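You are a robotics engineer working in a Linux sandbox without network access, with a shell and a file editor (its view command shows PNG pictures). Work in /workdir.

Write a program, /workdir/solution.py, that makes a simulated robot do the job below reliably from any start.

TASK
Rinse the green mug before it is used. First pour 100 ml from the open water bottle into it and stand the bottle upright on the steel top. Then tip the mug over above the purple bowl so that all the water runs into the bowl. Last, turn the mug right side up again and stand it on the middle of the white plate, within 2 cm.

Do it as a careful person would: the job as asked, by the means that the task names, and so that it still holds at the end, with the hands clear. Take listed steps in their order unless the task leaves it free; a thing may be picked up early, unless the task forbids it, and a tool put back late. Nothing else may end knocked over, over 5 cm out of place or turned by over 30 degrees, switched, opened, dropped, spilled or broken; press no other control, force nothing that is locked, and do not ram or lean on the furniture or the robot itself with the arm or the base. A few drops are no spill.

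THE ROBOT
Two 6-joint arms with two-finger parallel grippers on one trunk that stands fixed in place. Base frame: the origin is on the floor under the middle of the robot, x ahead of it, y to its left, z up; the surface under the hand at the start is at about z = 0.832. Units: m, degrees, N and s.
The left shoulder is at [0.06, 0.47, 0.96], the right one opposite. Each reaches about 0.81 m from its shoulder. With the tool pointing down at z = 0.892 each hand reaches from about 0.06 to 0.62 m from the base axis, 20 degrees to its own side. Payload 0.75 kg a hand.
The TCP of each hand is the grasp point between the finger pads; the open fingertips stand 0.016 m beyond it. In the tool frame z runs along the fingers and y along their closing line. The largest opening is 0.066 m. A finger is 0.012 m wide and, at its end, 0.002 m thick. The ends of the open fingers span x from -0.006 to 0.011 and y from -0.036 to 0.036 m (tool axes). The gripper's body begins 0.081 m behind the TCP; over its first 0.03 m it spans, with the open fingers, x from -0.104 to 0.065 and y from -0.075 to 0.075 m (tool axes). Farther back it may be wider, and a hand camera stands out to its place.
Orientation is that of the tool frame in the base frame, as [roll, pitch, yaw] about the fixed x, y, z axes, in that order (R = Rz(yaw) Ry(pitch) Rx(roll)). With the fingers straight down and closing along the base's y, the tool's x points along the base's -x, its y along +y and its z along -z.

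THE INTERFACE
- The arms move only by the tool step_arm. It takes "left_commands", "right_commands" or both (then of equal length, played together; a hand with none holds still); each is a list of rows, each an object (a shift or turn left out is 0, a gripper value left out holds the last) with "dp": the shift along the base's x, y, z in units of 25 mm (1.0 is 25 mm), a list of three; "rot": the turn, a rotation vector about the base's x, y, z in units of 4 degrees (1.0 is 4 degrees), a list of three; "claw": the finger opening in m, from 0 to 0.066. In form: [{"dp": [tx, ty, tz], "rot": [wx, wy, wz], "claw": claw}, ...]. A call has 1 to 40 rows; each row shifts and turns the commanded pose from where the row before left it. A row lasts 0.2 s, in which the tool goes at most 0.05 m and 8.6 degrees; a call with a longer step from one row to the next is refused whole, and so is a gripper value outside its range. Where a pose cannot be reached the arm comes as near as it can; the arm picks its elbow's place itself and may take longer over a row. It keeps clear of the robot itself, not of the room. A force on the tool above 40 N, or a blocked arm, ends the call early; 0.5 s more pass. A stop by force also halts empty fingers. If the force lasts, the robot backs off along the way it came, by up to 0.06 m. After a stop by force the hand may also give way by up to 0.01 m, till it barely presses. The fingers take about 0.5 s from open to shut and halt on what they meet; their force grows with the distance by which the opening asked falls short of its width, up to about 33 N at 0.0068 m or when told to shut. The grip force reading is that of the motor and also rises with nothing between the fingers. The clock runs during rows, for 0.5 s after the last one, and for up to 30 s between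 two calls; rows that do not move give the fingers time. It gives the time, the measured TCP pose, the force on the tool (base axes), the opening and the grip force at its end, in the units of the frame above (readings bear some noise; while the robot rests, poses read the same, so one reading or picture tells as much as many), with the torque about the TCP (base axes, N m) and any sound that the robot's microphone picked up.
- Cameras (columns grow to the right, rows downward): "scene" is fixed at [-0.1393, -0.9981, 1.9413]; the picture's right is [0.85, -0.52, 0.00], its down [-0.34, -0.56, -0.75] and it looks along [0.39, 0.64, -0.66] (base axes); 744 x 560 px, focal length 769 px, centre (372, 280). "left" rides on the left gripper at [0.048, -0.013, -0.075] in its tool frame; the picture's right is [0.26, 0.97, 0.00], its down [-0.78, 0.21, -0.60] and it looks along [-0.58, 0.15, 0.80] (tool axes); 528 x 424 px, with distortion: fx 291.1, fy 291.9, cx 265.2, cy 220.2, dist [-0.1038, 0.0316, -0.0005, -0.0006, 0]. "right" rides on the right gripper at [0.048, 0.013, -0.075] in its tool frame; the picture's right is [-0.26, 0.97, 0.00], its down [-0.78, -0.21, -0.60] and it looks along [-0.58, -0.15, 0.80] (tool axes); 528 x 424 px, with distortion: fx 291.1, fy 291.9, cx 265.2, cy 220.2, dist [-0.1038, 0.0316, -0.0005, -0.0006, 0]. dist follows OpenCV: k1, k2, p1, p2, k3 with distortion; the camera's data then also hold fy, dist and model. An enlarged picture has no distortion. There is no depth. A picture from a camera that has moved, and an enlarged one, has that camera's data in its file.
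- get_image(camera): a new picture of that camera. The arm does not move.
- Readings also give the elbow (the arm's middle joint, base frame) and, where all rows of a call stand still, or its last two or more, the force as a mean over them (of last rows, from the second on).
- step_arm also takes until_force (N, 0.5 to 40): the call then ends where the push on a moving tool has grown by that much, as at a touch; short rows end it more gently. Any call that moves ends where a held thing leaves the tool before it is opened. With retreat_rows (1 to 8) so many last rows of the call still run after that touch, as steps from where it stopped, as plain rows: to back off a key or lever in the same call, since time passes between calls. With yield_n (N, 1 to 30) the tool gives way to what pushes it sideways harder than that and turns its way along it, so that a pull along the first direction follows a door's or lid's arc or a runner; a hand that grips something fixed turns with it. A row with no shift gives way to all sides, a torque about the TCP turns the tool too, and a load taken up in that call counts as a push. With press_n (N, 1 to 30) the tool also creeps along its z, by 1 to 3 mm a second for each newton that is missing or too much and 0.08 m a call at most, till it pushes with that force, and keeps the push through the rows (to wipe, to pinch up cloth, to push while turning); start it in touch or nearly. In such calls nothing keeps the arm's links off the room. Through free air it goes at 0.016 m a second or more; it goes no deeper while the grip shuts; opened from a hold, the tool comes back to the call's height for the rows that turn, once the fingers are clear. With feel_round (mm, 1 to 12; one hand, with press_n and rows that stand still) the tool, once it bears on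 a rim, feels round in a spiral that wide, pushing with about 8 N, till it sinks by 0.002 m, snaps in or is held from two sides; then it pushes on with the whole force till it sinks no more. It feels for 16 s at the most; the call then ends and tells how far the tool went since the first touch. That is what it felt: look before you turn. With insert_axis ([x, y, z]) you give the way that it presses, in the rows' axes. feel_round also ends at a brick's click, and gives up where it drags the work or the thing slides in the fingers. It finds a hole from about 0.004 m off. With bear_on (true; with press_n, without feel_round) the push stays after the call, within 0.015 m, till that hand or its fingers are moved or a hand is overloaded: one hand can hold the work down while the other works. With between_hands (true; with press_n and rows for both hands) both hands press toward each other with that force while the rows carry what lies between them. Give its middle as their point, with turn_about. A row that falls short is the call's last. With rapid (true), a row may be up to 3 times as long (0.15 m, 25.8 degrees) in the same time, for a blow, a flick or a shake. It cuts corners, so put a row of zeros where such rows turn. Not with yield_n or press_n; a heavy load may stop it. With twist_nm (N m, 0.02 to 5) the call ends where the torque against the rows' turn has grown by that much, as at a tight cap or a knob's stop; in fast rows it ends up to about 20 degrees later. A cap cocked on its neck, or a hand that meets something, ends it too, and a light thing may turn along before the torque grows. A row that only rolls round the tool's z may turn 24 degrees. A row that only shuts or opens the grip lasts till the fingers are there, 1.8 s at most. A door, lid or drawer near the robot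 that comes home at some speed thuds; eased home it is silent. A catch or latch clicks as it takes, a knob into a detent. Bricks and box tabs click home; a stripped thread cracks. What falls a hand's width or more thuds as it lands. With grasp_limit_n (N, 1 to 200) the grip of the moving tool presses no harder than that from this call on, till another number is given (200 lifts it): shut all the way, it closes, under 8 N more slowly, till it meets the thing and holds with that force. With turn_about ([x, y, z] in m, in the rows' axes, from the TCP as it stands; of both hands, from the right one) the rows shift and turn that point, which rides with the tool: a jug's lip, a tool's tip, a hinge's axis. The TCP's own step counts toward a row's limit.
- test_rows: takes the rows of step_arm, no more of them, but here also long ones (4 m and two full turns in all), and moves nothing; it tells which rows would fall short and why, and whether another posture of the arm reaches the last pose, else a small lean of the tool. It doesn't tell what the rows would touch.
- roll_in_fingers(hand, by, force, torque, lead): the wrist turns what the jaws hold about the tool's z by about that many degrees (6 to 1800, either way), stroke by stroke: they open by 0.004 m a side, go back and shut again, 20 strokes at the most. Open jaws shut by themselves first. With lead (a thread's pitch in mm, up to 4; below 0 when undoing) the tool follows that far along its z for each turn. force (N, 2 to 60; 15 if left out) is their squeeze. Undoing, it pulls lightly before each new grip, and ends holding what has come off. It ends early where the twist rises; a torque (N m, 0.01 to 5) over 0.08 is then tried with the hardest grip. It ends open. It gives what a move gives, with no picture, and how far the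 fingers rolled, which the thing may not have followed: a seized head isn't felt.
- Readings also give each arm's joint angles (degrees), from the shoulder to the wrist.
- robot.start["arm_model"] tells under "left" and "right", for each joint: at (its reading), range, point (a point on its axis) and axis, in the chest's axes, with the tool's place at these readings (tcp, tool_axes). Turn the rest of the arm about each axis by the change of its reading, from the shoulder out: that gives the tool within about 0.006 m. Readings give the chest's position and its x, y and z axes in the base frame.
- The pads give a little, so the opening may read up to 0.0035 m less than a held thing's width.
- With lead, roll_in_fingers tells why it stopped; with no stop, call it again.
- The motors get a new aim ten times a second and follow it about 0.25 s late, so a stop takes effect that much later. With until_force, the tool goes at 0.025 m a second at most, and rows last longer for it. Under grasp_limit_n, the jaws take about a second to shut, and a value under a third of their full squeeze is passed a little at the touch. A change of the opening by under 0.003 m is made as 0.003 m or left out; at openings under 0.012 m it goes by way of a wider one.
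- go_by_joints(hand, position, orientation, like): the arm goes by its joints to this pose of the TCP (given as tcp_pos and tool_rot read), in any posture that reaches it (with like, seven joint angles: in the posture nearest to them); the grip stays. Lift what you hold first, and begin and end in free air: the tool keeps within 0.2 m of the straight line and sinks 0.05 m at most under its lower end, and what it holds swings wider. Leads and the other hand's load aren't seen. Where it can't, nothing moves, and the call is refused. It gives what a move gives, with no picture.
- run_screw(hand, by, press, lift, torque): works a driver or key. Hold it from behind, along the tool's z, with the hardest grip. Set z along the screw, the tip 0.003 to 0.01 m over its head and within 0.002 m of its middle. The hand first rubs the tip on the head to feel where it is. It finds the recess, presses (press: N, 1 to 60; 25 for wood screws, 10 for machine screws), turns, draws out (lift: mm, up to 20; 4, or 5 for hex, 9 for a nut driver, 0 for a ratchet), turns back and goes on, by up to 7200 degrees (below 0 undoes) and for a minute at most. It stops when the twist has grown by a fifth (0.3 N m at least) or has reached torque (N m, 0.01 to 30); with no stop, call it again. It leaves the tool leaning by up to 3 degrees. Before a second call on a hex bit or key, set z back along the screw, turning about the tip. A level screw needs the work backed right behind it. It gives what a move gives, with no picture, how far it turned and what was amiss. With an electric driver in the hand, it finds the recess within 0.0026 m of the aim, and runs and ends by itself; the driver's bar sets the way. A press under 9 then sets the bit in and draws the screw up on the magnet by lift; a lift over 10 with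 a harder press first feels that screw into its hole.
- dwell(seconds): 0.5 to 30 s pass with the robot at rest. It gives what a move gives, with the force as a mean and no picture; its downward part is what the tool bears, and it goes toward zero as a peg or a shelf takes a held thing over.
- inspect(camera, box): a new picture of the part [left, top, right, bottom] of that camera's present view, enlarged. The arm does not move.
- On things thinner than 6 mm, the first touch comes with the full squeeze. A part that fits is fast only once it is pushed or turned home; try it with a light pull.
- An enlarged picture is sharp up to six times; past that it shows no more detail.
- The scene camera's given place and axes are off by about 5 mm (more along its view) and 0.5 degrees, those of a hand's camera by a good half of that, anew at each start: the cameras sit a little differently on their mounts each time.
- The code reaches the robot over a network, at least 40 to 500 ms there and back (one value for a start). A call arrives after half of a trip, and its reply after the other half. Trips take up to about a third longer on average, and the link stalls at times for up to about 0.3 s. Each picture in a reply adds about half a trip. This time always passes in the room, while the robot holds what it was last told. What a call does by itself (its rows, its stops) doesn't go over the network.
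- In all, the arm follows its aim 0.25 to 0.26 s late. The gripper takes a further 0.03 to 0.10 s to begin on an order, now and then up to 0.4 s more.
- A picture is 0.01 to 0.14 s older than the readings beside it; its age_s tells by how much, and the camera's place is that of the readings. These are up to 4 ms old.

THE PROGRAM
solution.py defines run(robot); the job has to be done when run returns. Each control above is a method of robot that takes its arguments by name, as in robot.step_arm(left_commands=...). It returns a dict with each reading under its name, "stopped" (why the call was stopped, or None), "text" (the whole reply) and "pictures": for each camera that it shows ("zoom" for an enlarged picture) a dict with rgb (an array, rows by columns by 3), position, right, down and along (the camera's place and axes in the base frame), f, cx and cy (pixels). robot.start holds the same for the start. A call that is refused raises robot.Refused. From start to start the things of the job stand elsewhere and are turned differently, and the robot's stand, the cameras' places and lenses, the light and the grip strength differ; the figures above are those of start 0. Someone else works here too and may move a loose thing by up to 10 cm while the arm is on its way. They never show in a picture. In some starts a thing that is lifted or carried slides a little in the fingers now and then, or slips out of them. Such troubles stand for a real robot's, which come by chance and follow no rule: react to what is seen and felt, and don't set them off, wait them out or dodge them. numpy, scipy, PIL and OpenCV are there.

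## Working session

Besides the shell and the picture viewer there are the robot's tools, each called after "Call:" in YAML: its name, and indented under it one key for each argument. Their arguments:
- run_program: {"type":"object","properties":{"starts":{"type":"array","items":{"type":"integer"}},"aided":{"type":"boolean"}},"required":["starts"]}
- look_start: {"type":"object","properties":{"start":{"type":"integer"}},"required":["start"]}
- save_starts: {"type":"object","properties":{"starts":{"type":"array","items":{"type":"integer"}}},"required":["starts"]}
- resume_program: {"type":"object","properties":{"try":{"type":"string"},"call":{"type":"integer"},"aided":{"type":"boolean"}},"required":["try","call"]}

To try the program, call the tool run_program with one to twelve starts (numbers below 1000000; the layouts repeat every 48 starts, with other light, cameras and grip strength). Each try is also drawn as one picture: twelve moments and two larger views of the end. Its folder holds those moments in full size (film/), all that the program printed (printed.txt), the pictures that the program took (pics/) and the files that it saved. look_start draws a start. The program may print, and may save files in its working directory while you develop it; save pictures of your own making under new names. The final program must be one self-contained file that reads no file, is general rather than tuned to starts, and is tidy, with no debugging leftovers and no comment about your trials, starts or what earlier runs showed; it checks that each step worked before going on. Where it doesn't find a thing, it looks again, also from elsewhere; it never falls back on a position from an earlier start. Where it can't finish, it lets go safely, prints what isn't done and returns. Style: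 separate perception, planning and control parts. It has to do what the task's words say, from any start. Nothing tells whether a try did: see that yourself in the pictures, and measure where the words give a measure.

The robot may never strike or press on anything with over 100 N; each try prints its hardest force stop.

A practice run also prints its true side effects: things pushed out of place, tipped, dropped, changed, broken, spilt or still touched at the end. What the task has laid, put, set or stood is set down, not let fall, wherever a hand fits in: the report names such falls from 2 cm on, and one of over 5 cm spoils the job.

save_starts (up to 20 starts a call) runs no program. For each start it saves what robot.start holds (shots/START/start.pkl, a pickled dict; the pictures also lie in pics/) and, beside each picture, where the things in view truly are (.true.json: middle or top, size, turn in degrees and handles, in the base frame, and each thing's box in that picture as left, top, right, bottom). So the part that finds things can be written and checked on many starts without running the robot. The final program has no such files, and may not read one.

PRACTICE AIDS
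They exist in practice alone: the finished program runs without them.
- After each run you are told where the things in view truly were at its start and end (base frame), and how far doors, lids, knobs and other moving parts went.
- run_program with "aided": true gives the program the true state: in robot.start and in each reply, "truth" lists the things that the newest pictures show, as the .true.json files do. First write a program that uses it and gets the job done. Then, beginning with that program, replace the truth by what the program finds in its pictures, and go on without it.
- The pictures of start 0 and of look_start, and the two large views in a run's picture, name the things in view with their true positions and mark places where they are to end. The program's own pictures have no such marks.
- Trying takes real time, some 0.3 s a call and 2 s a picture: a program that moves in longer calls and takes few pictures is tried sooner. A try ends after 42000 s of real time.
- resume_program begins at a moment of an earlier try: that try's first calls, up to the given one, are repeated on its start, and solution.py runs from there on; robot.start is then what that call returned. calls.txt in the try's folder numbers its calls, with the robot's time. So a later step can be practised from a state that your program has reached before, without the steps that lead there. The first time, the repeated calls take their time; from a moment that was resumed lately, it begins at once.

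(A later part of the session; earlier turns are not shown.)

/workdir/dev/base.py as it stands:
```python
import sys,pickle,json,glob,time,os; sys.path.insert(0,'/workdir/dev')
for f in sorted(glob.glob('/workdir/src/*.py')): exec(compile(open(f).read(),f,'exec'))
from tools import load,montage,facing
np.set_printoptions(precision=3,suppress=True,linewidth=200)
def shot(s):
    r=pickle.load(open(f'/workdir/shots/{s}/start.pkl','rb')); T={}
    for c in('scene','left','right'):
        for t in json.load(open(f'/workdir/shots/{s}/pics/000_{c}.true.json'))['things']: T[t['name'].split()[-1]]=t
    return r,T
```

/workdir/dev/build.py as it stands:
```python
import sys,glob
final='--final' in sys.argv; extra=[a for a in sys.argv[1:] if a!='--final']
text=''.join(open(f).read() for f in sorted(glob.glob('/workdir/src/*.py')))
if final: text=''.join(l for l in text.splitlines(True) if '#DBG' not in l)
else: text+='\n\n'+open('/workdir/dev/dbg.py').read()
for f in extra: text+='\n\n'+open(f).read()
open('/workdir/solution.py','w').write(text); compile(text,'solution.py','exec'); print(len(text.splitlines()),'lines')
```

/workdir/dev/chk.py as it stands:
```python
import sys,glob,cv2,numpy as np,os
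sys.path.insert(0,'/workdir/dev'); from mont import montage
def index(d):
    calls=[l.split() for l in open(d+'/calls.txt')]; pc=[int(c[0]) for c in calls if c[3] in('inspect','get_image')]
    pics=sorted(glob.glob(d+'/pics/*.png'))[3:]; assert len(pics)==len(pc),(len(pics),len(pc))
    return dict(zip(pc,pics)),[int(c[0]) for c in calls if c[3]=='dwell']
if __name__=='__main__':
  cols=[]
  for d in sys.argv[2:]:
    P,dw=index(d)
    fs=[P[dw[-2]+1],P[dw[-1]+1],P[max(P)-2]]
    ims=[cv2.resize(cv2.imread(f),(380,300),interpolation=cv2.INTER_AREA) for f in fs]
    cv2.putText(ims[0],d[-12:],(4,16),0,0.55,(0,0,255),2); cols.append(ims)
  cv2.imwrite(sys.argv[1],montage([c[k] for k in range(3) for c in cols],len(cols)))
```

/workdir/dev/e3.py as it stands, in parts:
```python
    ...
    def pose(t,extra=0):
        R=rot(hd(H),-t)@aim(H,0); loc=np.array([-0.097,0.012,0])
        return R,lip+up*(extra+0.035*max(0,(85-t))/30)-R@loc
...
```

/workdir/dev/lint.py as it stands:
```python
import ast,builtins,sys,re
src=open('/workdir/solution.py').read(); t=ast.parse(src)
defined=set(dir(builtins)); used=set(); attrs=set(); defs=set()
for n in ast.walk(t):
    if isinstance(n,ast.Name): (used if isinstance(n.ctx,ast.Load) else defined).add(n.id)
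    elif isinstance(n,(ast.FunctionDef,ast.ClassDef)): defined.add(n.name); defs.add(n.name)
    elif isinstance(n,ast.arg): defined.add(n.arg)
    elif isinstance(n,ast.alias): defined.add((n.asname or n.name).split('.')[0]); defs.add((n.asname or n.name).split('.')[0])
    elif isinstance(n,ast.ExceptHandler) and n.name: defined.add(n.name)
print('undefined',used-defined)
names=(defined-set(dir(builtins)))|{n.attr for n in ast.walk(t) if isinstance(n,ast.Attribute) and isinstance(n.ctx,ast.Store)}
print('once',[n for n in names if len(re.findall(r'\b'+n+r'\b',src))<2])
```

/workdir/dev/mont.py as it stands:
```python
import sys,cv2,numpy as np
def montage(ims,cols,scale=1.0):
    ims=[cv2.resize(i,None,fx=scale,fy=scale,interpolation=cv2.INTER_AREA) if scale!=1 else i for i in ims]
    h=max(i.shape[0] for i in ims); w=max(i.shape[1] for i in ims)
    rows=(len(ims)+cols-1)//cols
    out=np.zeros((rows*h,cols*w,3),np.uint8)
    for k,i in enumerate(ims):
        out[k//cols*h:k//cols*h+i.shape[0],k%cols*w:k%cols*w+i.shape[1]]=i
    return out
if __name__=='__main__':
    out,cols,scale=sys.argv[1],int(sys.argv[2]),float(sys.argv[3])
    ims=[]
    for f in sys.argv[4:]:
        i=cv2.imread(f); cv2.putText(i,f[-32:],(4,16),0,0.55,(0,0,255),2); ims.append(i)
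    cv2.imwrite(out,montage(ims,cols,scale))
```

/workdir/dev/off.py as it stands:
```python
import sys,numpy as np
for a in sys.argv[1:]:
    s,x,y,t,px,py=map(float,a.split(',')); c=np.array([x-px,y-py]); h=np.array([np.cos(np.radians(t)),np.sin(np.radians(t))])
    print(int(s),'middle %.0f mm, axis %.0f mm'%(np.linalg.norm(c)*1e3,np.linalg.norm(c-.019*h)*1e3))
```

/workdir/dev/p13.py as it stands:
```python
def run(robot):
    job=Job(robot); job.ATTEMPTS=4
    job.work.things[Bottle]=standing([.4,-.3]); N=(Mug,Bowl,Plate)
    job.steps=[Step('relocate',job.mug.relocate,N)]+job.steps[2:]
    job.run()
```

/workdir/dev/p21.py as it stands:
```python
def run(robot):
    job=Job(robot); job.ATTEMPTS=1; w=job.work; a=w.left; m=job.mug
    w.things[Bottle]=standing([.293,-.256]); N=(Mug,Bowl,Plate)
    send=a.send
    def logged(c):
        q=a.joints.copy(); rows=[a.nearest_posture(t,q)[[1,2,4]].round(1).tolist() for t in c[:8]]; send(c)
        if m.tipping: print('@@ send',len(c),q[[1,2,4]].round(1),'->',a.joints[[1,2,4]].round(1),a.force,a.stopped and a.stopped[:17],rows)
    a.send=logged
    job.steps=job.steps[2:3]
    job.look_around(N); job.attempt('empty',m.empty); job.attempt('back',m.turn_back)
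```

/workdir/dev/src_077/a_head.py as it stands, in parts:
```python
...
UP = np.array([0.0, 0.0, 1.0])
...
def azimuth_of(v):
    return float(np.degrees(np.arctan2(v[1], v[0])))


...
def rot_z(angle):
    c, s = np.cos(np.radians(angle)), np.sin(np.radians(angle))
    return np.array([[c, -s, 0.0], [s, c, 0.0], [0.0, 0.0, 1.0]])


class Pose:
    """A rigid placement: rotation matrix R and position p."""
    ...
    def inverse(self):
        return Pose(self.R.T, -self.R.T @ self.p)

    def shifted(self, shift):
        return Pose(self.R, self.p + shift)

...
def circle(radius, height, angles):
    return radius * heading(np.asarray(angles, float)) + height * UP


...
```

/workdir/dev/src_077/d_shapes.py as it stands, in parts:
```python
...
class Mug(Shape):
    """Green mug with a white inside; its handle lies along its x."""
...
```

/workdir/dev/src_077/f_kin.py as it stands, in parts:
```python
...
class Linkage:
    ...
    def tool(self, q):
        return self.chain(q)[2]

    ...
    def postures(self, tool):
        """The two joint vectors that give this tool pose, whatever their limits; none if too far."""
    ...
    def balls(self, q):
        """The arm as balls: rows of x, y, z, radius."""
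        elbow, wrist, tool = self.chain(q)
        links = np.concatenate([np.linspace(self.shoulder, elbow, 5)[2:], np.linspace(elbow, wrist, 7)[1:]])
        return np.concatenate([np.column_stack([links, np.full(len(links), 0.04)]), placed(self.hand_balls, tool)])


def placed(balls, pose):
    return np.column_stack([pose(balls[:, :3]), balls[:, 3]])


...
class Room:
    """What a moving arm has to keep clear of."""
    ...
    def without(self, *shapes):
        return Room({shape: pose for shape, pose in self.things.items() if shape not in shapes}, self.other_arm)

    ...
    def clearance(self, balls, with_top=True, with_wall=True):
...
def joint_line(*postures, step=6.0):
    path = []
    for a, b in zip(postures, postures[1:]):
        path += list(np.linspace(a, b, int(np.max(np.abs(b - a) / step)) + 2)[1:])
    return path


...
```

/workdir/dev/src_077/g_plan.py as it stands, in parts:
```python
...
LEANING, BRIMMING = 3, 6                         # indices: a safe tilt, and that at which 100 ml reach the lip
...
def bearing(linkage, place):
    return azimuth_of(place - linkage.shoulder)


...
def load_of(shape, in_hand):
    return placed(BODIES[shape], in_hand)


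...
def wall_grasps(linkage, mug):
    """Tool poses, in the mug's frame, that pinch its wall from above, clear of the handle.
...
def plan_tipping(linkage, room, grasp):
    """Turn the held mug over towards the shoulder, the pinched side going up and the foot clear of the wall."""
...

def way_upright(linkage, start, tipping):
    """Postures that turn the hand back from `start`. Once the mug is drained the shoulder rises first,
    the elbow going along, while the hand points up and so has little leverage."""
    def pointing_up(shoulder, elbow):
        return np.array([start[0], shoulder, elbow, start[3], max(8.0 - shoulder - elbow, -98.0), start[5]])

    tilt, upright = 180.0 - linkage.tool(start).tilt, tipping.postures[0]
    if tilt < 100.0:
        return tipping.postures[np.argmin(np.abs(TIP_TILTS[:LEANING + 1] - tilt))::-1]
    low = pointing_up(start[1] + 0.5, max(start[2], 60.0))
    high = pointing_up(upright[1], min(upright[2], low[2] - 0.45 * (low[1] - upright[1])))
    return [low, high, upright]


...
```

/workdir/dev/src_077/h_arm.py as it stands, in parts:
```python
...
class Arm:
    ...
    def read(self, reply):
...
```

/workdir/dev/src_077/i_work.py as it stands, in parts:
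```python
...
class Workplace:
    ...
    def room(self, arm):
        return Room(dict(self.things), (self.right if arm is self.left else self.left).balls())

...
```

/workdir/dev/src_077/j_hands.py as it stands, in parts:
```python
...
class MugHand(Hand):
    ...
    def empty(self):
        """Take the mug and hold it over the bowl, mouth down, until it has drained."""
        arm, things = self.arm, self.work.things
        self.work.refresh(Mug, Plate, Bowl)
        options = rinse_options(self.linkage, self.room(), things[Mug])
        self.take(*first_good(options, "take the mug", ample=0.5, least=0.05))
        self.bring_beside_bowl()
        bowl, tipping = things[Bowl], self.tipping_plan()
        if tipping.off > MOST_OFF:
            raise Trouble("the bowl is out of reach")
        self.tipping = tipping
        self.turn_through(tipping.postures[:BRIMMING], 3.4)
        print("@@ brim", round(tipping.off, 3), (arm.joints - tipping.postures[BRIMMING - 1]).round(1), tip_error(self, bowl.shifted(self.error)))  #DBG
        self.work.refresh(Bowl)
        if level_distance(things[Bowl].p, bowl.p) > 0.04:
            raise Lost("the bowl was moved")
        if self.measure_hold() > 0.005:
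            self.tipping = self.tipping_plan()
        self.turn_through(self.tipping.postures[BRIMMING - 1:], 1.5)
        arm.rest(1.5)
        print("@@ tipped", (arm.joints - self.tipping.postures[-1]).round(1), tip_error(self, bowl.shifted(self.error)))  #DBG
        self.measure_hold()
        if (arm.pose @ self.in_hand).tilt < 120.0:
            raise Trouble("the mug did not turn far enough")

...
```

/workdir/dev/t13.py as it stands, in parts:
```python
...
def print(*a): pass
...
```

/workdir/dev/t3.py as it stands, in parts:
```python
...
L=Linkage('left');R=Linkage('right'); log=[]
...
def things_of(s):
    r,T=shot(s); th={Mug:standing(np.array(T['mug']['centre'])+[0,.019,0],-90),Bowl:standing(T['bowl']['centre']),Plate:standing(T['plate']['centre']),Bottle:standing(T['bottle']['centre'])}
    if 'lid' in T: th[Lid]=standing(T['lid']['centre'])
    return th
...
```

View /tmp/m135.png

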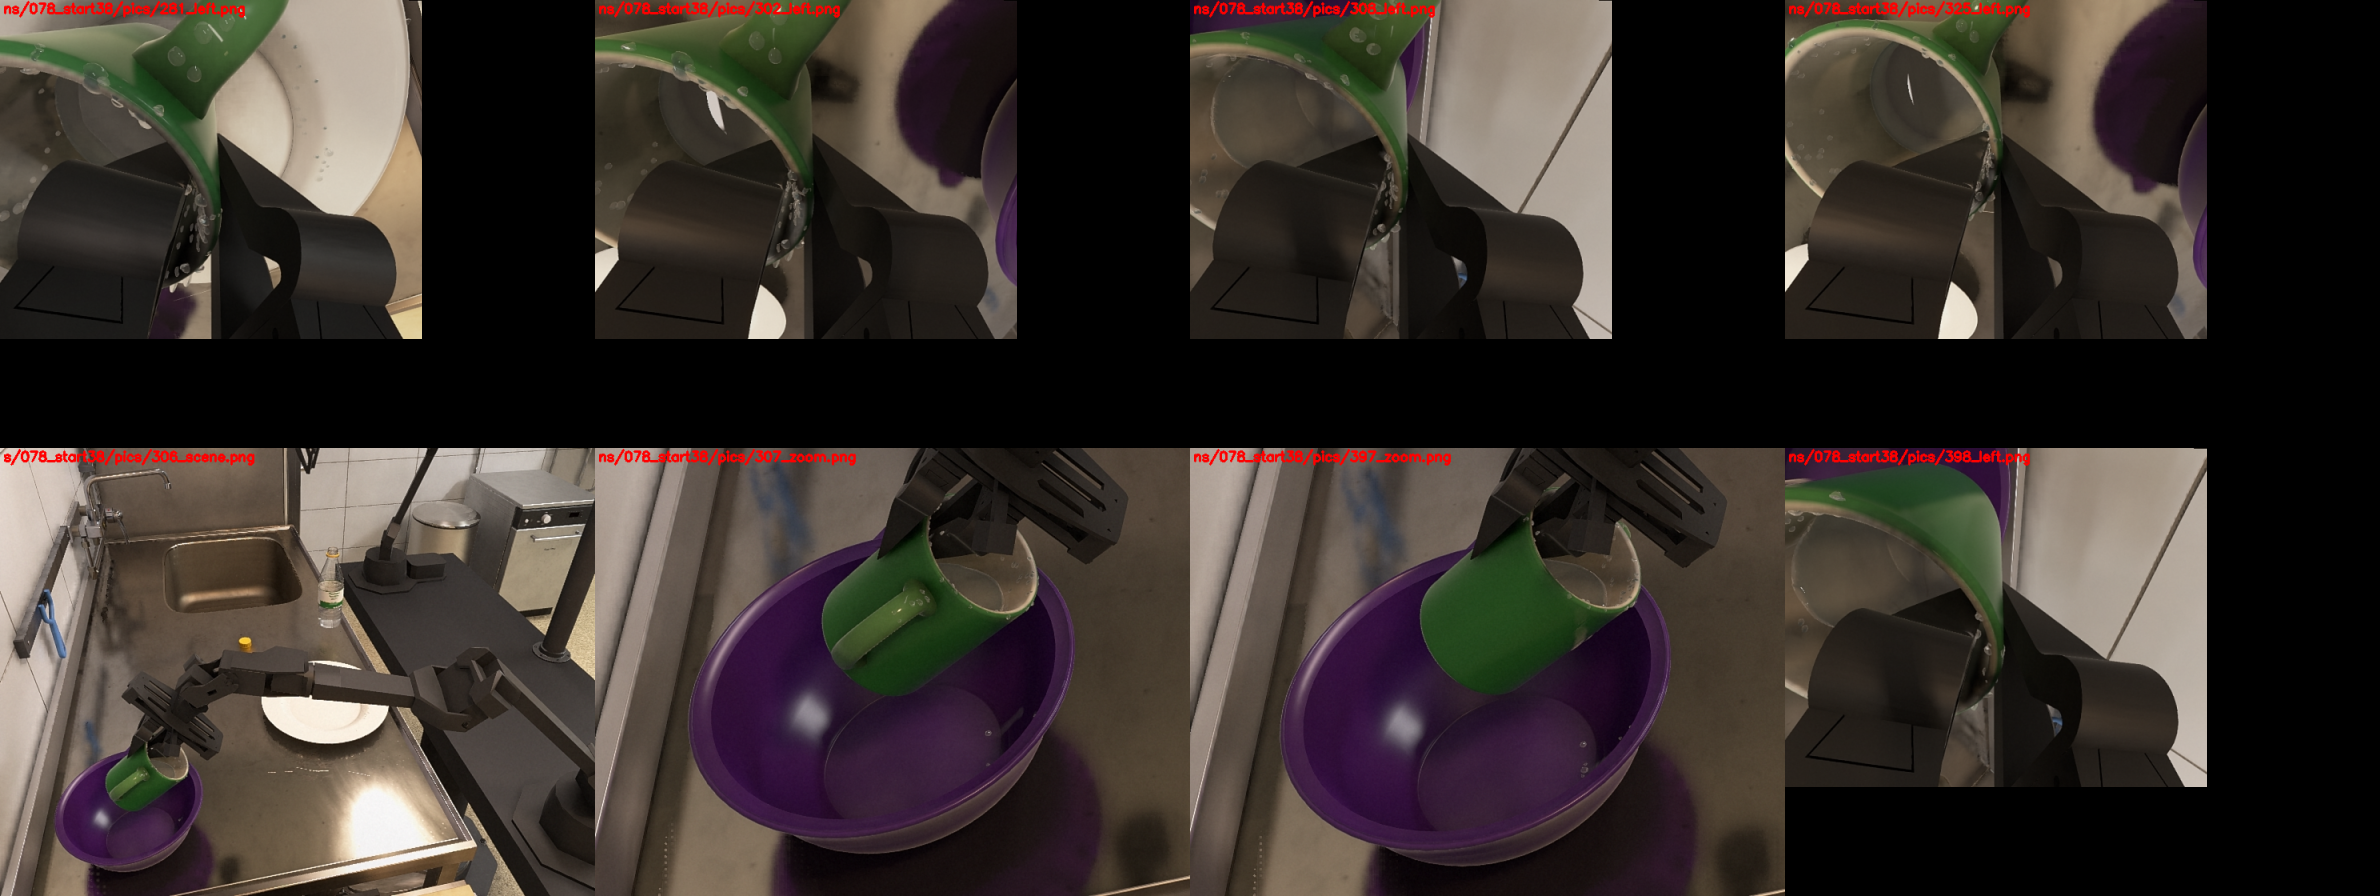

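Call:
resume_program:
  try: "078_start38"
  call: 226
  aided: true

```text
start 38: the program crashed; ended at 276 s after 0 calls; force stops 0; side effects: none; picture: runs/079_start38/film.png
truly, at the start (base frame, m): sparkling water bottle middle [0.293, -0.257, 0.938], turned 172.0 degrees; mug middle [0.375, 0.317, 0.879], turned -90.0 degrees; steel draining top top [0.59, 0.04, 0.832], turned -90.0 degrees; purple mixing bowl middle [0.772, 0.309, 0.879], turned -96.0 degrees; dinner plate middle [0.395, 0.074, 0.844], turned -15.0 degrees
truly, at the end (base frame, m): sparkling water bottle middle [0.293, -0.256, 0.938], turned 179.0 degrees; mug middle [0.363, 0.043, 0.886], turned -172.0 degrees; steel draining top top [0.59, 0.04, 0.832], turned -90.0 degrees; purple mixing bowl middle [0.772, 0.309, 0.879], turned -96.0 degrees; dinner plate middle [0.395, 0.074, 0.844], turned -15.0 degrees
Traceback (most recent call last):
  File "solution.py", line 2354, in run
    job=Job(robot); job.ATTEMPTS=1; w=job.work; a=w.left; m=job.mug
  File "solution.py", line 2243, in __init__
    self.work = Workplace(robot)
                ~~~~~~~~~^^^^^^^
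  File "solution.py", line 1602, in __init__
    self.left, self.right = Arm(robot, "left"), Arm(robot, "right")
                            ~~~^^^^^^^^^^^^^^^
  File "solution.py", line 1375, in __init__
    self.camera = Camera(robot, self)
                  ~~~~~~^^^^^^^^^^^^^
  File "solution.py", line 1534, in __init__
    self.first = View(robot.start["pictures"][self.name], arm.pose.inverse() if arm else Pose())
                      ~~~~~~~~~~~~~~~~~~~~~~~^^^^^^^^^^^
KeyError: 'left'
```

```bash
cd /workdir; sed -i "s/^    job=Job(robot); job.ATTEMPTS=1/    robot.start['pictures']={c:robot.get_image(camera=c)['pictures'][c] for c in ('scene','left','right')}\n&/" dev/p21.py; python3 dev/build.py dev/p21.py
```

```text
2363 lines
```

Call:
resume_program:
  try: "078_start38"
  call: 226
  aided: true

```text
start 38: the program ran to its end; ended at 407 s after 92 calls; force stops 0; side effects: mug is still touched; picture: runs/080_start38/film.png
truly, at the start (base frame, m): sparkling water bottle middle [0.293, -0.257, 0.938], turned 172.0 degrees; mug middle [0.375, 0.317, 0.879], turned -90.0 degrees; steel draining top top [0.59, 0.04, 0.832], turned -90.0 degrees; purple mixing bowl middle [0.772, 0.309, 0.879], turned -96.0 degrees; dinner plate middle [0.395, 0.074, 0.844], turned -15.0 degrees
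truly, at the end (base frame, m): sparkling water bottle middle [0.293, -0.256, 0.938], turned 179.0 degrees; mug middle [0.545, 0.358, 0.919], turned 47.0 degrees; steel draining top top [0.59, 0.04, 0.832], turned -90.0 degrees; purple mixing bowl middle [0.772, 0.309, 0.879], turned -97.0 degrees; dinner plate middle [0.395, 0.074, 0.844], turned -15.0 degrees; wok middle [0.393, 0.237, 0.583], turned 162.0 degrees; saucepan lid middle [0.315, 0.358, 0.548], turned 92.0 degrees
@@ took -69 96 0.0048 [-10.  -2.   6.] lean 4
@@ send 40 [37.6 59.9 83.3] -> [45.7 38.  48.1] [-17.2   3.   -5.3] None [[34.0, 58.3, 84.7], [33.3, 57.6, 85.9], [32.7, 56.9, 87.2], [32.1, 56.2, 88.4], [31.4, 55.6, 89.7], [30.8, 54.9, 91.0], [37.6, 59.9, 83.3], [37.6, 59.9, 83.3]]
@@ brim 0.058 [ 0.1  1.   0.   0.2  0.8 -0. ] ('err rad/tan/z', [-1.0, 2.0, 3.0], 48, 'lever', 0.607)
@@ send 90 [45.7 38.  48.1] -> [ 50.7  55.3 -75.1] [ 3.7 -1.2 -4.9] None [[41.1, 37.2, 46.8], [40.8, 37.2, 46.5], [40.5, 37.2, 46.3], [43.7, 38.0, 44.8], [44.2, 38.1, 43.3], [44.6, 38.2, 41.8], [45.1, 38.3, 40.4], [45.7, 38.0, 48.1]]
@@ tipped [-0.   1.   0.1 -0.4 -0.2 -0.3] ('err rad/tan/z', [8.0, -24.0, 4.0], 148, 'lever', 0.594)
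@@ send 102 [ 50.7  55.3 -75.1] -> [28.6 51.5 97.6] [-7.6  1.7 -8.4] None [[48.3, 56.1, -80.6], [50.7, 55.3, -75.1], [50.7, 55.3, -75.1], [50.7, 55.3, -75.1], [50.7, 55.3, -75.1], [50.7, 55.3, -75.1], [50.7, 55.3, -75.1], [50.7, 55.3, -75.1]]
```

```bash
cd /workdir; cat > /tmp/e5.py <<'E'
import sys; sys.path.insert(0,'dev'); from ed import *
sub('g_plan','''def way_upright(''','''def way_over(start, tipping):
    """Postures that pour from `start` on. Out there the shoulder cannot raise the mug, so the elbow does it."""
    return [q + max(start[1] - q[1], 0.0) * np.array([0.0, 1.0, -1.85, 0.0, 0.85, 0.0])
            for q in tipping.postures[BRIMMING:]]


def way_upright(''')
sub('j_hands','self.tipping.postures[BRIMMING - 1:]','way_over(arm.joints, self.tipping)')
E
python3 /tmp/e5.py; cat > /tmp/t.py <<'E'
exec(open('/workdir/dev/t3.py').read().split("if __name__")[0])
for s in (38,24,32,15,28,42):
  th=things_of(s); g=next(wall_grasps(L,th[Mug])); room=Room(th); t0=plan_tipping(L,room,g); q=t0.postures[5]+[0,1,0,0,0,0]
  for sl in (0,.008,.02,.035):
    g2=g.shifted(sl*UP); tp=plan_tipping(L,room,g2); w=way_over(q,tp); load=load_of(Mug,g2.inverse()); rm=room.without(Mug); ps=joint_line(q,*w,step=1.5)
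    lip = g2.inverse()(circle(Mug.radius, Mug.height, azimuth_of(g2.p) + 180.0))
    print(s,sl,q[[1,2,4]].round(1),tp.postures[6][[1,2,4]].round(1),w[0][[1,2,4]].round(1),'bowl',round(min(rm.clearance(np.concatenate([L.balls(p),placed(load,L.tool(p))]),with_wall=False) for p in ps),3),'wall',round(.89-max(placed(load,L.tool(p))[:,0].max() for p in ps),3),'lip',[(((L.tool(p)(lip)-th[Bowl](.095*UP))@rot_z(bearing(L,th[Bowl].p)))[[0,2]]*1e3).round().tolist() for p in w[0:4:3]])
E
python3 /tmp/t.py
cat > dev/p22.py <<'E'
_mh=MugHand.measure_hold
def _fake(self):
    s=_mh(self)
    if self.tipping and 35<180-self.arm.pose.tilt<60:
        self.in_hand=self.in_hand@Pose(p=-.012*UP); print('@@ fake slide'); return .012
    return s
MugHand.measure_hold=_fake
E
python3 dev/build.py dev/p13.py dev/p22.py; python3 - <<'E'
import sys,os; sys.path.insert(0,'/workdir/dev'); from chk import index
d='/workdir/runs/078_start37'; P,dw=index(d); fs=[P[c] for c in sorted(P) if dw[-2]<c<dw[-1] and P[c].endswith('left.png')]; print(len(fs))
os.system('python3 /workdir/dev/mont.py /tmp/m136.png 6 0.55 '+' '.join(fs[:18]))
E
```

```text
38 0 [46.4 38.  46.6] [50.4 39.2 30.3] [50.4 39.2 30.3] bowl 0.028 wall 0.033 lip [[-61.0, 35.0], [-10.0, 32.0]]
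38 0.008 [46.4 38.  46.6] [48.5 42.2 29.3] [48.5 42.2 29.3] bowl 0.029 wall 0.032 lip [[-59.0, 35.0], [-10.0, 31.0]]
38 0.02 [46.4 38.  46.6] [45.8 46.1 28.1] [46.4 44.9 28.7] bowl 0.024 wall 0.027 lip [[-54.0, 35.0], [-6.0, 32.0]]
38 0.035 [46.4 38.  46.6] [41.7 52.2 26.2] [46.4 43.4 30.2] bowl 0.016 wall 0.01 lip [[-41.0, 35.0], [11.0, 39.0]]
24 0 [48.7 34.8 47.5] [52.2 35.9 31.9] [52.2 35.9 31.9] bowl 0.031 wall 0.062 lip [[-73.0, 35.0], [-21.0, 31.0]]
24 0.008 [48.7 34.8 47.5] [51.8 35.9 32.3] [51.8 35.9 32.3] bowl 0.029 wall 0.055 lip [[-67.0, 35.0], [-14.0, 30.0]]
24 0.02 [48.7 34.8 47.5] [51.2 35.9 32.9] [51.2 35.9 32.9] bowl 0.025 wall 0.045 lip [[-58.0, 35.0], [-4.0, 31.0]]
24 0.035 [48.7 34.8 47.5] [50.3 36.2 33.5] [50.3 36.2 33.5] bowl 0.024 wall 0.032 lip [[-48.0, 35.0], [9.0, 39.0]]
32 0 [46.4 38.  46.6] [50.4 39.2 30.3] [50.4 39.2 30.3] bowl 0.028 wall 0.028 lip [[-60.0, 35.0], [-10.0, 32.0]]
32 0.008 [46.4 38.  46.6] [47.  44.9 28.1] [47.  44.9 28.1] bowl 0.03 wall 0.033 lip [[-63.0, 35.0], [-16.0, 31.0]]
32 0.02 [46.4 38.  46.6] [44.3 48.8 26.9] [46.4 44.9 28.7] bowl 0.024 wall 0.022 lip [[-54.0, 35.0], [-6.0, 32.0]]
32 0.035 [46.4 38.  46.6] [40.4 54.5 25.1] [46.4 43.3 30.3] bowl 0.015 wall 0.006 lip [[-41.0, 36.0], [12.0, 40.0]]
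15 0 [39.1 51.6 40.2] [43.1 52.9 24. ] [43.1 52.9 24. ] bowl 0.025 wall 0.108 lip [[-48.0, 35.0], [-5.0, 33.0]]
15 0.008 [39.1 51.6 40.2] [42.3 53.7 24.1] [42.3 53.7 24.1] bowl 0.024 wall 0.103 lip [[-44.0, 35.0], [-2.0, 32.0]]
15 0.02 [39.1 51.6 40.2] [41.6 53.7 24.7] [41.6 53.7 24.7] bowl 0.025 wall 0.094 lip [[-35.0, 35.0], [7.0, 33.0]]
15 0.035 [39.1 51.6 40.2] [39.6 53.8 26.6] [39.6 53.8 26.6] bowl 0.023 wall 0.083 lip [[-28.0, 46.0], [20.0, 40.0]]
28 0 [28.5 69.6 32.9] [32.  70.7 17.3] [32.  70.7 17.3] bowl 0.023 wall 0.134 lip [[-27.0, 45.0], [5.0, 31.0]]
28 0.008 [28.5 69.6 32.9] [30.3 72.8 16.9] [30.3 72.8 16.9] bowl 0.024 wall 0.135 lip [[-27.0, 45.0], [3.0, 31.0]]
28 0.02 [28.5 69.6 32.9] [27.9 75.7 16.4] [28.5 74.6 16.9] bowl 0.023 wall 0.135 lip [[-24.0, 45.0], [4.0, 37.0]]
28 0.035 [28.5 69.6 32.9] [25.  79.1 15.9] [28.5 72.6 18.9] bowl 0.015 wall 0.122 lip [[-9.0, 48.0], [22.0, 46.0]]
42 0 [  5.5 104.4  21.1] [ 10.  105.7   4.2] [ 10.  105.7   4.2] bowl 0.023 wall 0.255 lip [[-27.0, 43.0], [-14.0, 36.0]]
42 0.008 [  5.5 104.4  21.1] [  8.5 107.    4.4] [  8.5 107.    4.4] bowl 0.023 wall 0.254 lip [[-27.0, 43.0], [-13.0, 40.0]]
42 0.02 [  5.5 104.4  21.1] [  6.3 108.9   4.8] [  6.3 108.9   4.8] bowl 0.023 wall 0.255 lip [[-27.0, 43.0], [-11.0, 45.0]]
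42 0.035 [  5.5 104.4  21.1] [  3.9 111.2   4.9] [  5.5 108.2   6.2] bowl 0.017 wall 0.247 lip [[-15.0, 43.0], [1.0, 54.0]]
2372 lines
20
```

View /tmp/m136.png

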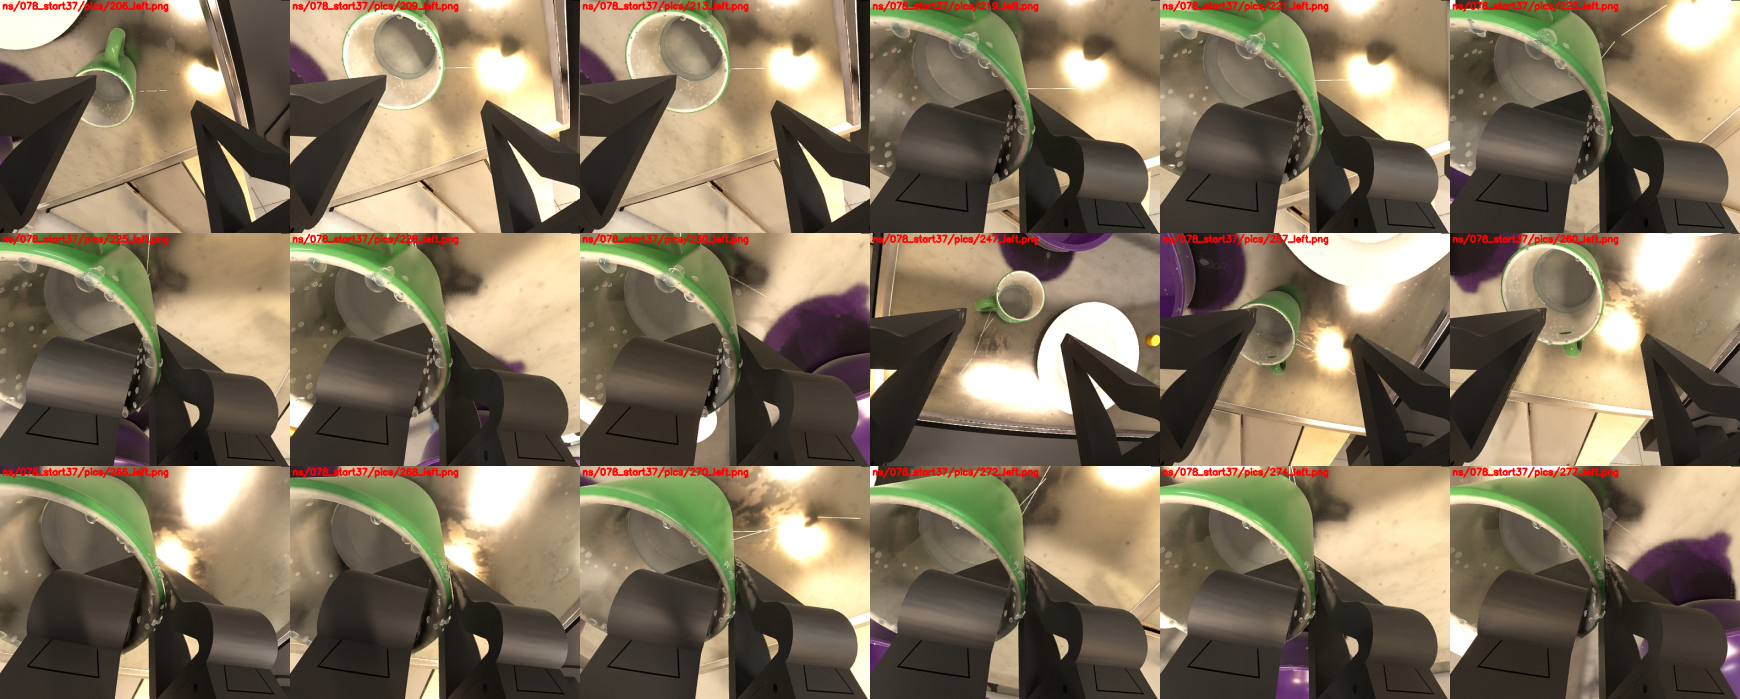

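Call:
run_program:
  starts: [38,984,992,18]
  aided: true

```text
start 38: the program ran to its end; ended at 271 s after 233 calls; force stops 0; side effects: none; picture: runs/081_start38/film.png
truly, at the start (base frame, m): sparkling water bottle middle [0.293, -0.257, 0.938], turned 172.0 degrees; mug middle [0.375, 0.317, 0.879], turned -90.0 degrees; steel draining top top [0.59, 0.04, 0.832], turned -90.0 degrees; purple mixing bowl middle [0.772, 0.309, 0.879], turned -96.0 degrees; dinner plate middle [0.395, 0.074, 0.844], turned -15.0 degrees
truly, at the end (base frame, m): sparkling water bottle middle [0.293, -0.257, 0.938], turned 172.0 degrees; mug middle [0.388, 0.07, 0.886], turned -166.0 degrees; steel draining top top [0.59, 0.04, 0.832], turned -90.0 degrees; purple mixing bowl middle [0.772, 0.309, 0.879], turned -96.0 degrees; dinner plate middle [0.395, 0.074, 0.844], turned -15.0 degrees
@@ relocate [0.381  0.0369 0.8395]
@@ took -81 96 0.0046 [-6. -6.  5.] lean 3
@@ stood ([0.36, 0.041, 0.886], 0) -158
@@ took -81 96 0.0048 [-10.  -2.   6.] lean 4
@@ brim 0.058 [-0.1  0.1  0.3  0.4  0.  -0.2] ('err rad/tan/z', [5.0, 0.0, 4.0], 49, 'lever', 0.605)
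@@ fake slide
@@ tipped [ 0.2  0.9 -0.2 -0.1  0.3  0.3] ('err rad/tan/z', [-1.0, -24.0, -4.0], 147, 'lever', 0.579)
@@ off 10.3 drift rad/tan [ 4.3 -1.  -1.8] axis [10.  0.  6.] -150
The job is done.

start 984: the program ran to its end; ended at 276 s after 255 calls; force stops 0; side effects: none; picture: runs/081_start984/film.png
truly, at the start (base frame, m): sparkling water bottle middle [0.305, -0.291, 0.938], turned 146.0 degrees; mug middle [0.305, 0.234, 0.879], turned -90.0 degrees; steel draining top top [0.54, -0.01, 0.832], turned -90.0 degrees; purple mixing bowl middle [0.752, 0.19, 0.879], turned -6.0 degrees; dinner plate middle [0.398, -0.057, 0.844], turned 100.0 degrees; lid middle [0.48, -0.25, 0.838], turned -90.0 degrees
truly, at the end (base frame, m): sparkling water bottle middle [0.305, -0.291, 0.938], turned 146.0 degrees; mug middle [0.388, -0.063, 0.886], turned -134.0 degrees; steel draining top top [0.54, -0.01, 0.832], turned -90.0 degrees; purple mixing bowl middle [0.752, 0.19, 0.879], turned -6.0 degrees; dinner plate middle [0.398, -0.057, 0.844], turned 100.0 degrees
@@ relocate [0.319  0.1466 0.832 ]
@@ took -81 96 0.0053 [-15.  -3.   4.] lean 1
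@@ stood ([0.289, 0.137, 0.879], 0) -156
@@ took -81 96 0.0053 [-15.  -3.   5.] lean 1
@@ brim 0.063 [-0.1  1.1  0.1  0.   0.4 -0.3] ('err rad/tan/z', [-9.0, -14.0, 3.0], 48, 'lever', 0.614)
@@ fake slide
@@ tipped [ 0.3  0.4 -0.3 -0.4 -0.2  0.5] ('err rad/tan/z', [-12.0, -19.0, -3.0], 149, 'lever', 0.599)
@@ off 15.6 drift rad/tan [-7.8  6.7 -1. ] axis [11. 11.  7.] -156
Trouble while trying to stand the mug on the plate: the mug stands 16 mm off the plate's middle
@@ took -95 96 0.0037 [-13.  -8.   4.] lean 9
@@ off 13.3 drift rad/tan [-8.8 -0.7 -0.6] axis [2. 6. 7.] -143
The job is done.

start 992: the program ran to its end; ended at 231 s after 254 calls; force stops 0; side effects: none; picture: runs/081_start992/film.png
truly, at the start (base frame, m): sparkling water bottle middle [0.344, -0.11, 0.938], turned -90.0 degrees; mug middle [0.353, 0.395, 0.879], turned -90.0 degrees; steel draining top top [0.54, 0.09, 0.832], turned -90.0 degrees; purple mixing bowl middle [0.776, 0.33, 0.879], turned 110.0 degrees; dinner plate middle [0.447, 0.07, 0.844], turned -90.0 degrees; tap spout middle [0.733, -0.569, 1.132], turned to 0.0 degrees (shut 0.0, open -50.0)
truly, at the end (base frame, m): sparkling water bottle middle [0.344, -0.11, 0.938], turned -90.0 degrees; mug middle [0.44, 0.064, 0.886], turned -149.0 degrees; steel draining top top [0.54, 0.09, 0.832], turned -90.0 degrees; purple mixing bowl middle [0.776, 0.33, 0.879], turned 110.0 degrees; dinner plate middle [0.447, 0.07, 0.844], turned -90.0 degrees; tap spout middle [0.733, -0.569, 1.132], turned to 0.0 degrees (shut 0.0, open -50.0)
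truly, parts that move: tap spout turns from 0 (shut) to -50 (open) degrees: 0 at the start, 0 to 0 on the way, 0 at the end
@@ relocate [0.4326 0.0431 0.8395]
Trouble while trying to relocate: the mug is not where it was
@@ relocate [0.4325 0.0431 0.8395]
@@ took -81 96 0.0056 [-4. -6.  3.] lean 2
@@ stood ([0.412, 0.032, 0.886], 0) -154
@@ took -82 96 0.0051 [-7. -7.  3.] lean 2
@@ brim 0.06 [-0.   0.8  0.1  0.5  0.8 -0.4] ('err rad/tan/z', [1.0, -22.0, 2.0], 46, 'lever', 0.607)
@@ fake slide
@@ tipped [-0.1  0.5  0.3 -1.2 -0.7  0.8] ('err rad/tan/z', [-0.0, -32.0, -10.0], 147, 'lever', 0.584)
@@ off 9.5 drift rad/tan [ 2.1 -0.6 -1.5] axis [9. 3. 6.] -145
The job is done.

start 18: the program ran to its end; ended at 324 s after 304 calls; force stops 0; side effects: none; picture: runs/081_start18/film.png
truly, at the start (base frame, m): sparkling water bottle middle [0.314, -0.373, 0.938], turned 86.0 degrees; mug middle [0.25, 0.227, 0.879], turned -90.0 degrees; steel draining top top [0.54, -0.11, 0.832], turned -90.0 degrees; purple mixing bowl middle [0.698, 0.174, 0.879], turned 170.0 degrees; dinner plate middle [0.32, 0.014, 0.844], turned -86.0 degrees; lid middle [0.48, -0.35, 0.838], turned -90.0 degrees
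truly, at the end (base frame, m): sparkling water bottle middle [0.314, -0.373, 0.938], turned 86.0 degrees; mug middle [0.314, 0.004, 0.886], turned -121.0 degrees; steel draining top top [0.54, -0.11, 0.832], turned -90.0 degrees; purple mixing bowl middle [0.698, 0.174, 0.879], turned 170.0 degrees; dinner plate middle [0.32, 0.014, 0.844], turned -86.0 degrees; lid middle [0.48, -0.35, 0.838], turned -90.0 degrees
@@ relocate [ 0.3083 -0.0158  0.8395]
@@ took -81 96 0.0044 [ 2. 11.  5.] lean 3
@@ stood ([0.289, -0.026, 0.886], 0) -168
@@ took -81 96 0.0048 [ 2. 12.  1.] lean 4
@@ overlook (array([-0.0079,  0.0001, -0.0095]), 2.4097409007020536)
@@ brim 0.048 [-0.1  0.5  0.4 -0.4  0.5 -0.1] ('err rad/tan/z', [3.0, 13.0, -1.0], 50, 'lever', 0.6)
@@ fake slide
@@ tipped [-0.1 -0.1 -0.1  0.5 -0.2  0.3] ('err rad/tan/z', [-7.0, 25.0, -7.0], 151, 'lever', 0.577)
@@ off 16.6 drift rad/tan [-4.3  7.5 -2.8] axis [13. 11.  5.] -158
Trouble while trying to stand the mug on the plate: the mug stands 17 mm off the plate's middle
@@ took -105 96 0.0048 [ 4. 16.  2.] lean 4
@@ off 11.3 drift rad/tan [-3.   1.2 -3.7] axis [4. 6. 4.] -134
The job is done.
```

```bash
cd /workdir; python3 dev/build.py --final; python3 dev/lint.py; awk 'length>120' solution.py; grep -c 'DBG\|@@\|truth\|open(' solution.py; cp -r src dev/src_082; cp solution.py dev/solution_082.py
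```

```text
2274 lines
undefined set()
once ['__call__', '__matmul__']
0
```

Call:
run_program:
  starts: [43,44,45,47,2040]

```text
start 43: the program ran to its end; ended at 317 s after 340 calls; force stops 0; side effects: none; picture: runs/082_start43/film.png
truly, at the start (base frame, m): sparkling water bottle middle [0.272, -0.213, 0.938], turned -101.0 degrees; mug middle [0.341, 0.301, 0.879], turned -90.0 degrees; steel draining top top [0.54, -0.01, 0.832], turned -90.0 degrees; purple mixing bowl middle [0.726, 0.181, 0.879], turned 91.0 degrees; dinner plate middle [0.449, 0.003, 0.844], turned 99.0 degrees; lid middle [0.48, -0.25, 0.838], turned -90.0 degrees
truly, at the end (base frame, m): sparkling water bottle middle [0.26, -0.21, 0.938], turned -73.0 degrees; mug middle [0.441, 0.006, 0.886], turned -166.0 degrees; steel draining top top [0.54, -0.01, 0.832], turned -90.0 degrees; purple mixing bowl middle [0.726, 0.181, 0.879], turned 91.0 degrees; dinner plate middle [0.449, 0.003, 0.844], turned 99.0 degrees
Trouble while trying to pour 100 ml into the mug: the mug is not where it was
The mug holds 100 ml.
The job is done.

start 44: the program ran to its end; ended at 306 s after 295 calls; force stops 0; side effects: none; picture: runs/082_start44/film.png
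truly, at the start (base frame, m): sparkling water bottle middle [0.341, -0.155, 0.938], turned 179.0 degrees; mug middle [0.399, 0.29, 0.879], turned -90.0 degrees; steel draining top top [0.59, -0.01, 0.832], turned -90.0 degrees; purple mixing bowl middle [0.716, 0.152, 0.879], turned -98.0 degrees; dinner plate middle [0.42, 0.05, 0.844], turned -90.0 degrees; lid middle [0.53, -0.25, 0.838], turned -90.0 degrees
truly, at the end (base frame, m): sparkling water bottle middle [0.35, -0.146, 0.938], turned 177.0 degrees; mug middle [0.417, 0.046, 0.886], turned -135.0 degrees; steel draining top top [0.59, -0.01, 0.832], turned -90.0 degrees; purple mixing bowl middle [0.716, 0.152, 0.879], turned -98.0 degrees; dinner plate middle [0.42, 0.05, 0.844], turned -90.0 degrees
The mug holds 99 ml.
The job is done.

start 45: the program ran to its end; ended at 253 s after 246 calls; force stops 0; side effects: none; picture: runs/082_start45/film.png
truly, at the start (base frame, m): sparkling water bottle middle [0.435, -0.25, 0.938], turned 48.0 degrees; mug middle [0.268, 0.19, 0.879], turned -90.0 degrees; steel draining top top [0.54, -0.11, 0.832], turned -90.0 degrees; purple mixing bowl middle [0.68, 0.089, 0.879], turned -100.0 degrees; dinner plate middle [0.37, -0.022, 0.844], turned -90.0 degrees
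truly, at the end (base frame, m): sparkling water bottle middle [0.441, -0.246, 0.938], turned 63.0 degrees; mug middle [0.371, -0.033, 0.886], turned -90.0 degrees; steel draining top top [0.54, -0.11, 0.832], turned -90.0 degrees; purple mixing bowl middle [0.68, 0.089, 0.879], turned -100.0 degrees; dinner plate middle [0.37, -0.022, 0.844], turned -90.0 degrees; lid middle [0.48, -0.35, 0.838], turned -90.0 degrees
The mug holds 101 ml.
The job is done.

start 47: the program ran to its end; ended at 238 s after 244 calls; force stops 0; side effects: none; picture: runs/082_start47/film.png
truly, at the start (base frame, m): sparkling water bottle middle [0.445, -0.291, 0.938], turned 83.0 degrees; mug middle [0.376, 0.142, 0.879], turned -90.0 degrees; steel draining top top [0.59, -0.01, 0.832], turned -90.0 degrees; purple mixing bowl middle [0.702, 0.158, 0.879], turned 81.0 degrees; dinner plate middle [0.42, -0.086, 0.844], turned -90.0 degrees
truly, at the end (base frame, m): sparkling water bottle middle [0.438, -0.301, 0.938], turned 105.0 degrees; mug middle [0.421, -0.092, 0.886], turned -87.0 degrees; steel draining top top [0.59, -0.01, 0.832], turned -90.0 degrees; purple mixing bowl middle [0.702, 0.158, 0.879], turned 81.0 degrees; dinner plate middle [0.42, -0.086, 0.844], turned -90.0 degrees
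The mug holds 102 ml.
The job is done.

start 2040: the program ran to its end; ended at 279 s after 293 calls; force stops 0; side effects: none; picture: runs/082_start2040/film.png
truly, at the start (base frame, m): sparkling water bottle middle [0.305, -0.291, 0.938], turned 146.0 degrees; mug middle [0.305, 0.234, 0.879], turned -90.0 degrees; steel draining top top [0.54, -0.01, 0.832], turned -90.0 degrees; purple mixing bowl middle [0.752, 0.19, 0.879], turned -6.0 degrees; dinner plate middle [0.398, -0.057, 0.844], turned 100.0 degrees; lid middle [0.48, -0.25, 0.838], turned -90.0 degrees
truly, at the end (base frame, m): sparkling water bottle middle [0.306, -0.287, 0.938], turned 145.0 degrees; mug middle [0.393, -0.061, 0.886], turned -138.0 degrees; steel draining top top [0.54, -0.01, 0.832], turned -90.0 degrees; purple mixing bowl middle [0.752, 0.19, 0.879], turned -6.0 degrees; dinner plate middle [0.398, -0.057, 0.844], turned 100.0 degrees
The mug holds 102 ml.
The job is done.
```

```bash
cd /workdir; python3 dev/off.py 43,.441,.006,-166,.449,.003 44,.417,.046,-135,.42,.05 45,.371,-.033,-90,.37,-.022 47,.421,-.092,-87,.42,-.086 2040,.393,-.061,-138,.398,-.057; python3 dev/chk.py /tmp/m137.png runs/082_start*
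```

```text
43 middle 9 mm, axis 13 mm
44 middle 5 mm, axis 14 mm
45 middle 11 mm, axis 8 mm
47 middle 6 mm, axis 13 mm
2040 middle 6 mm, axis 13 mm
```

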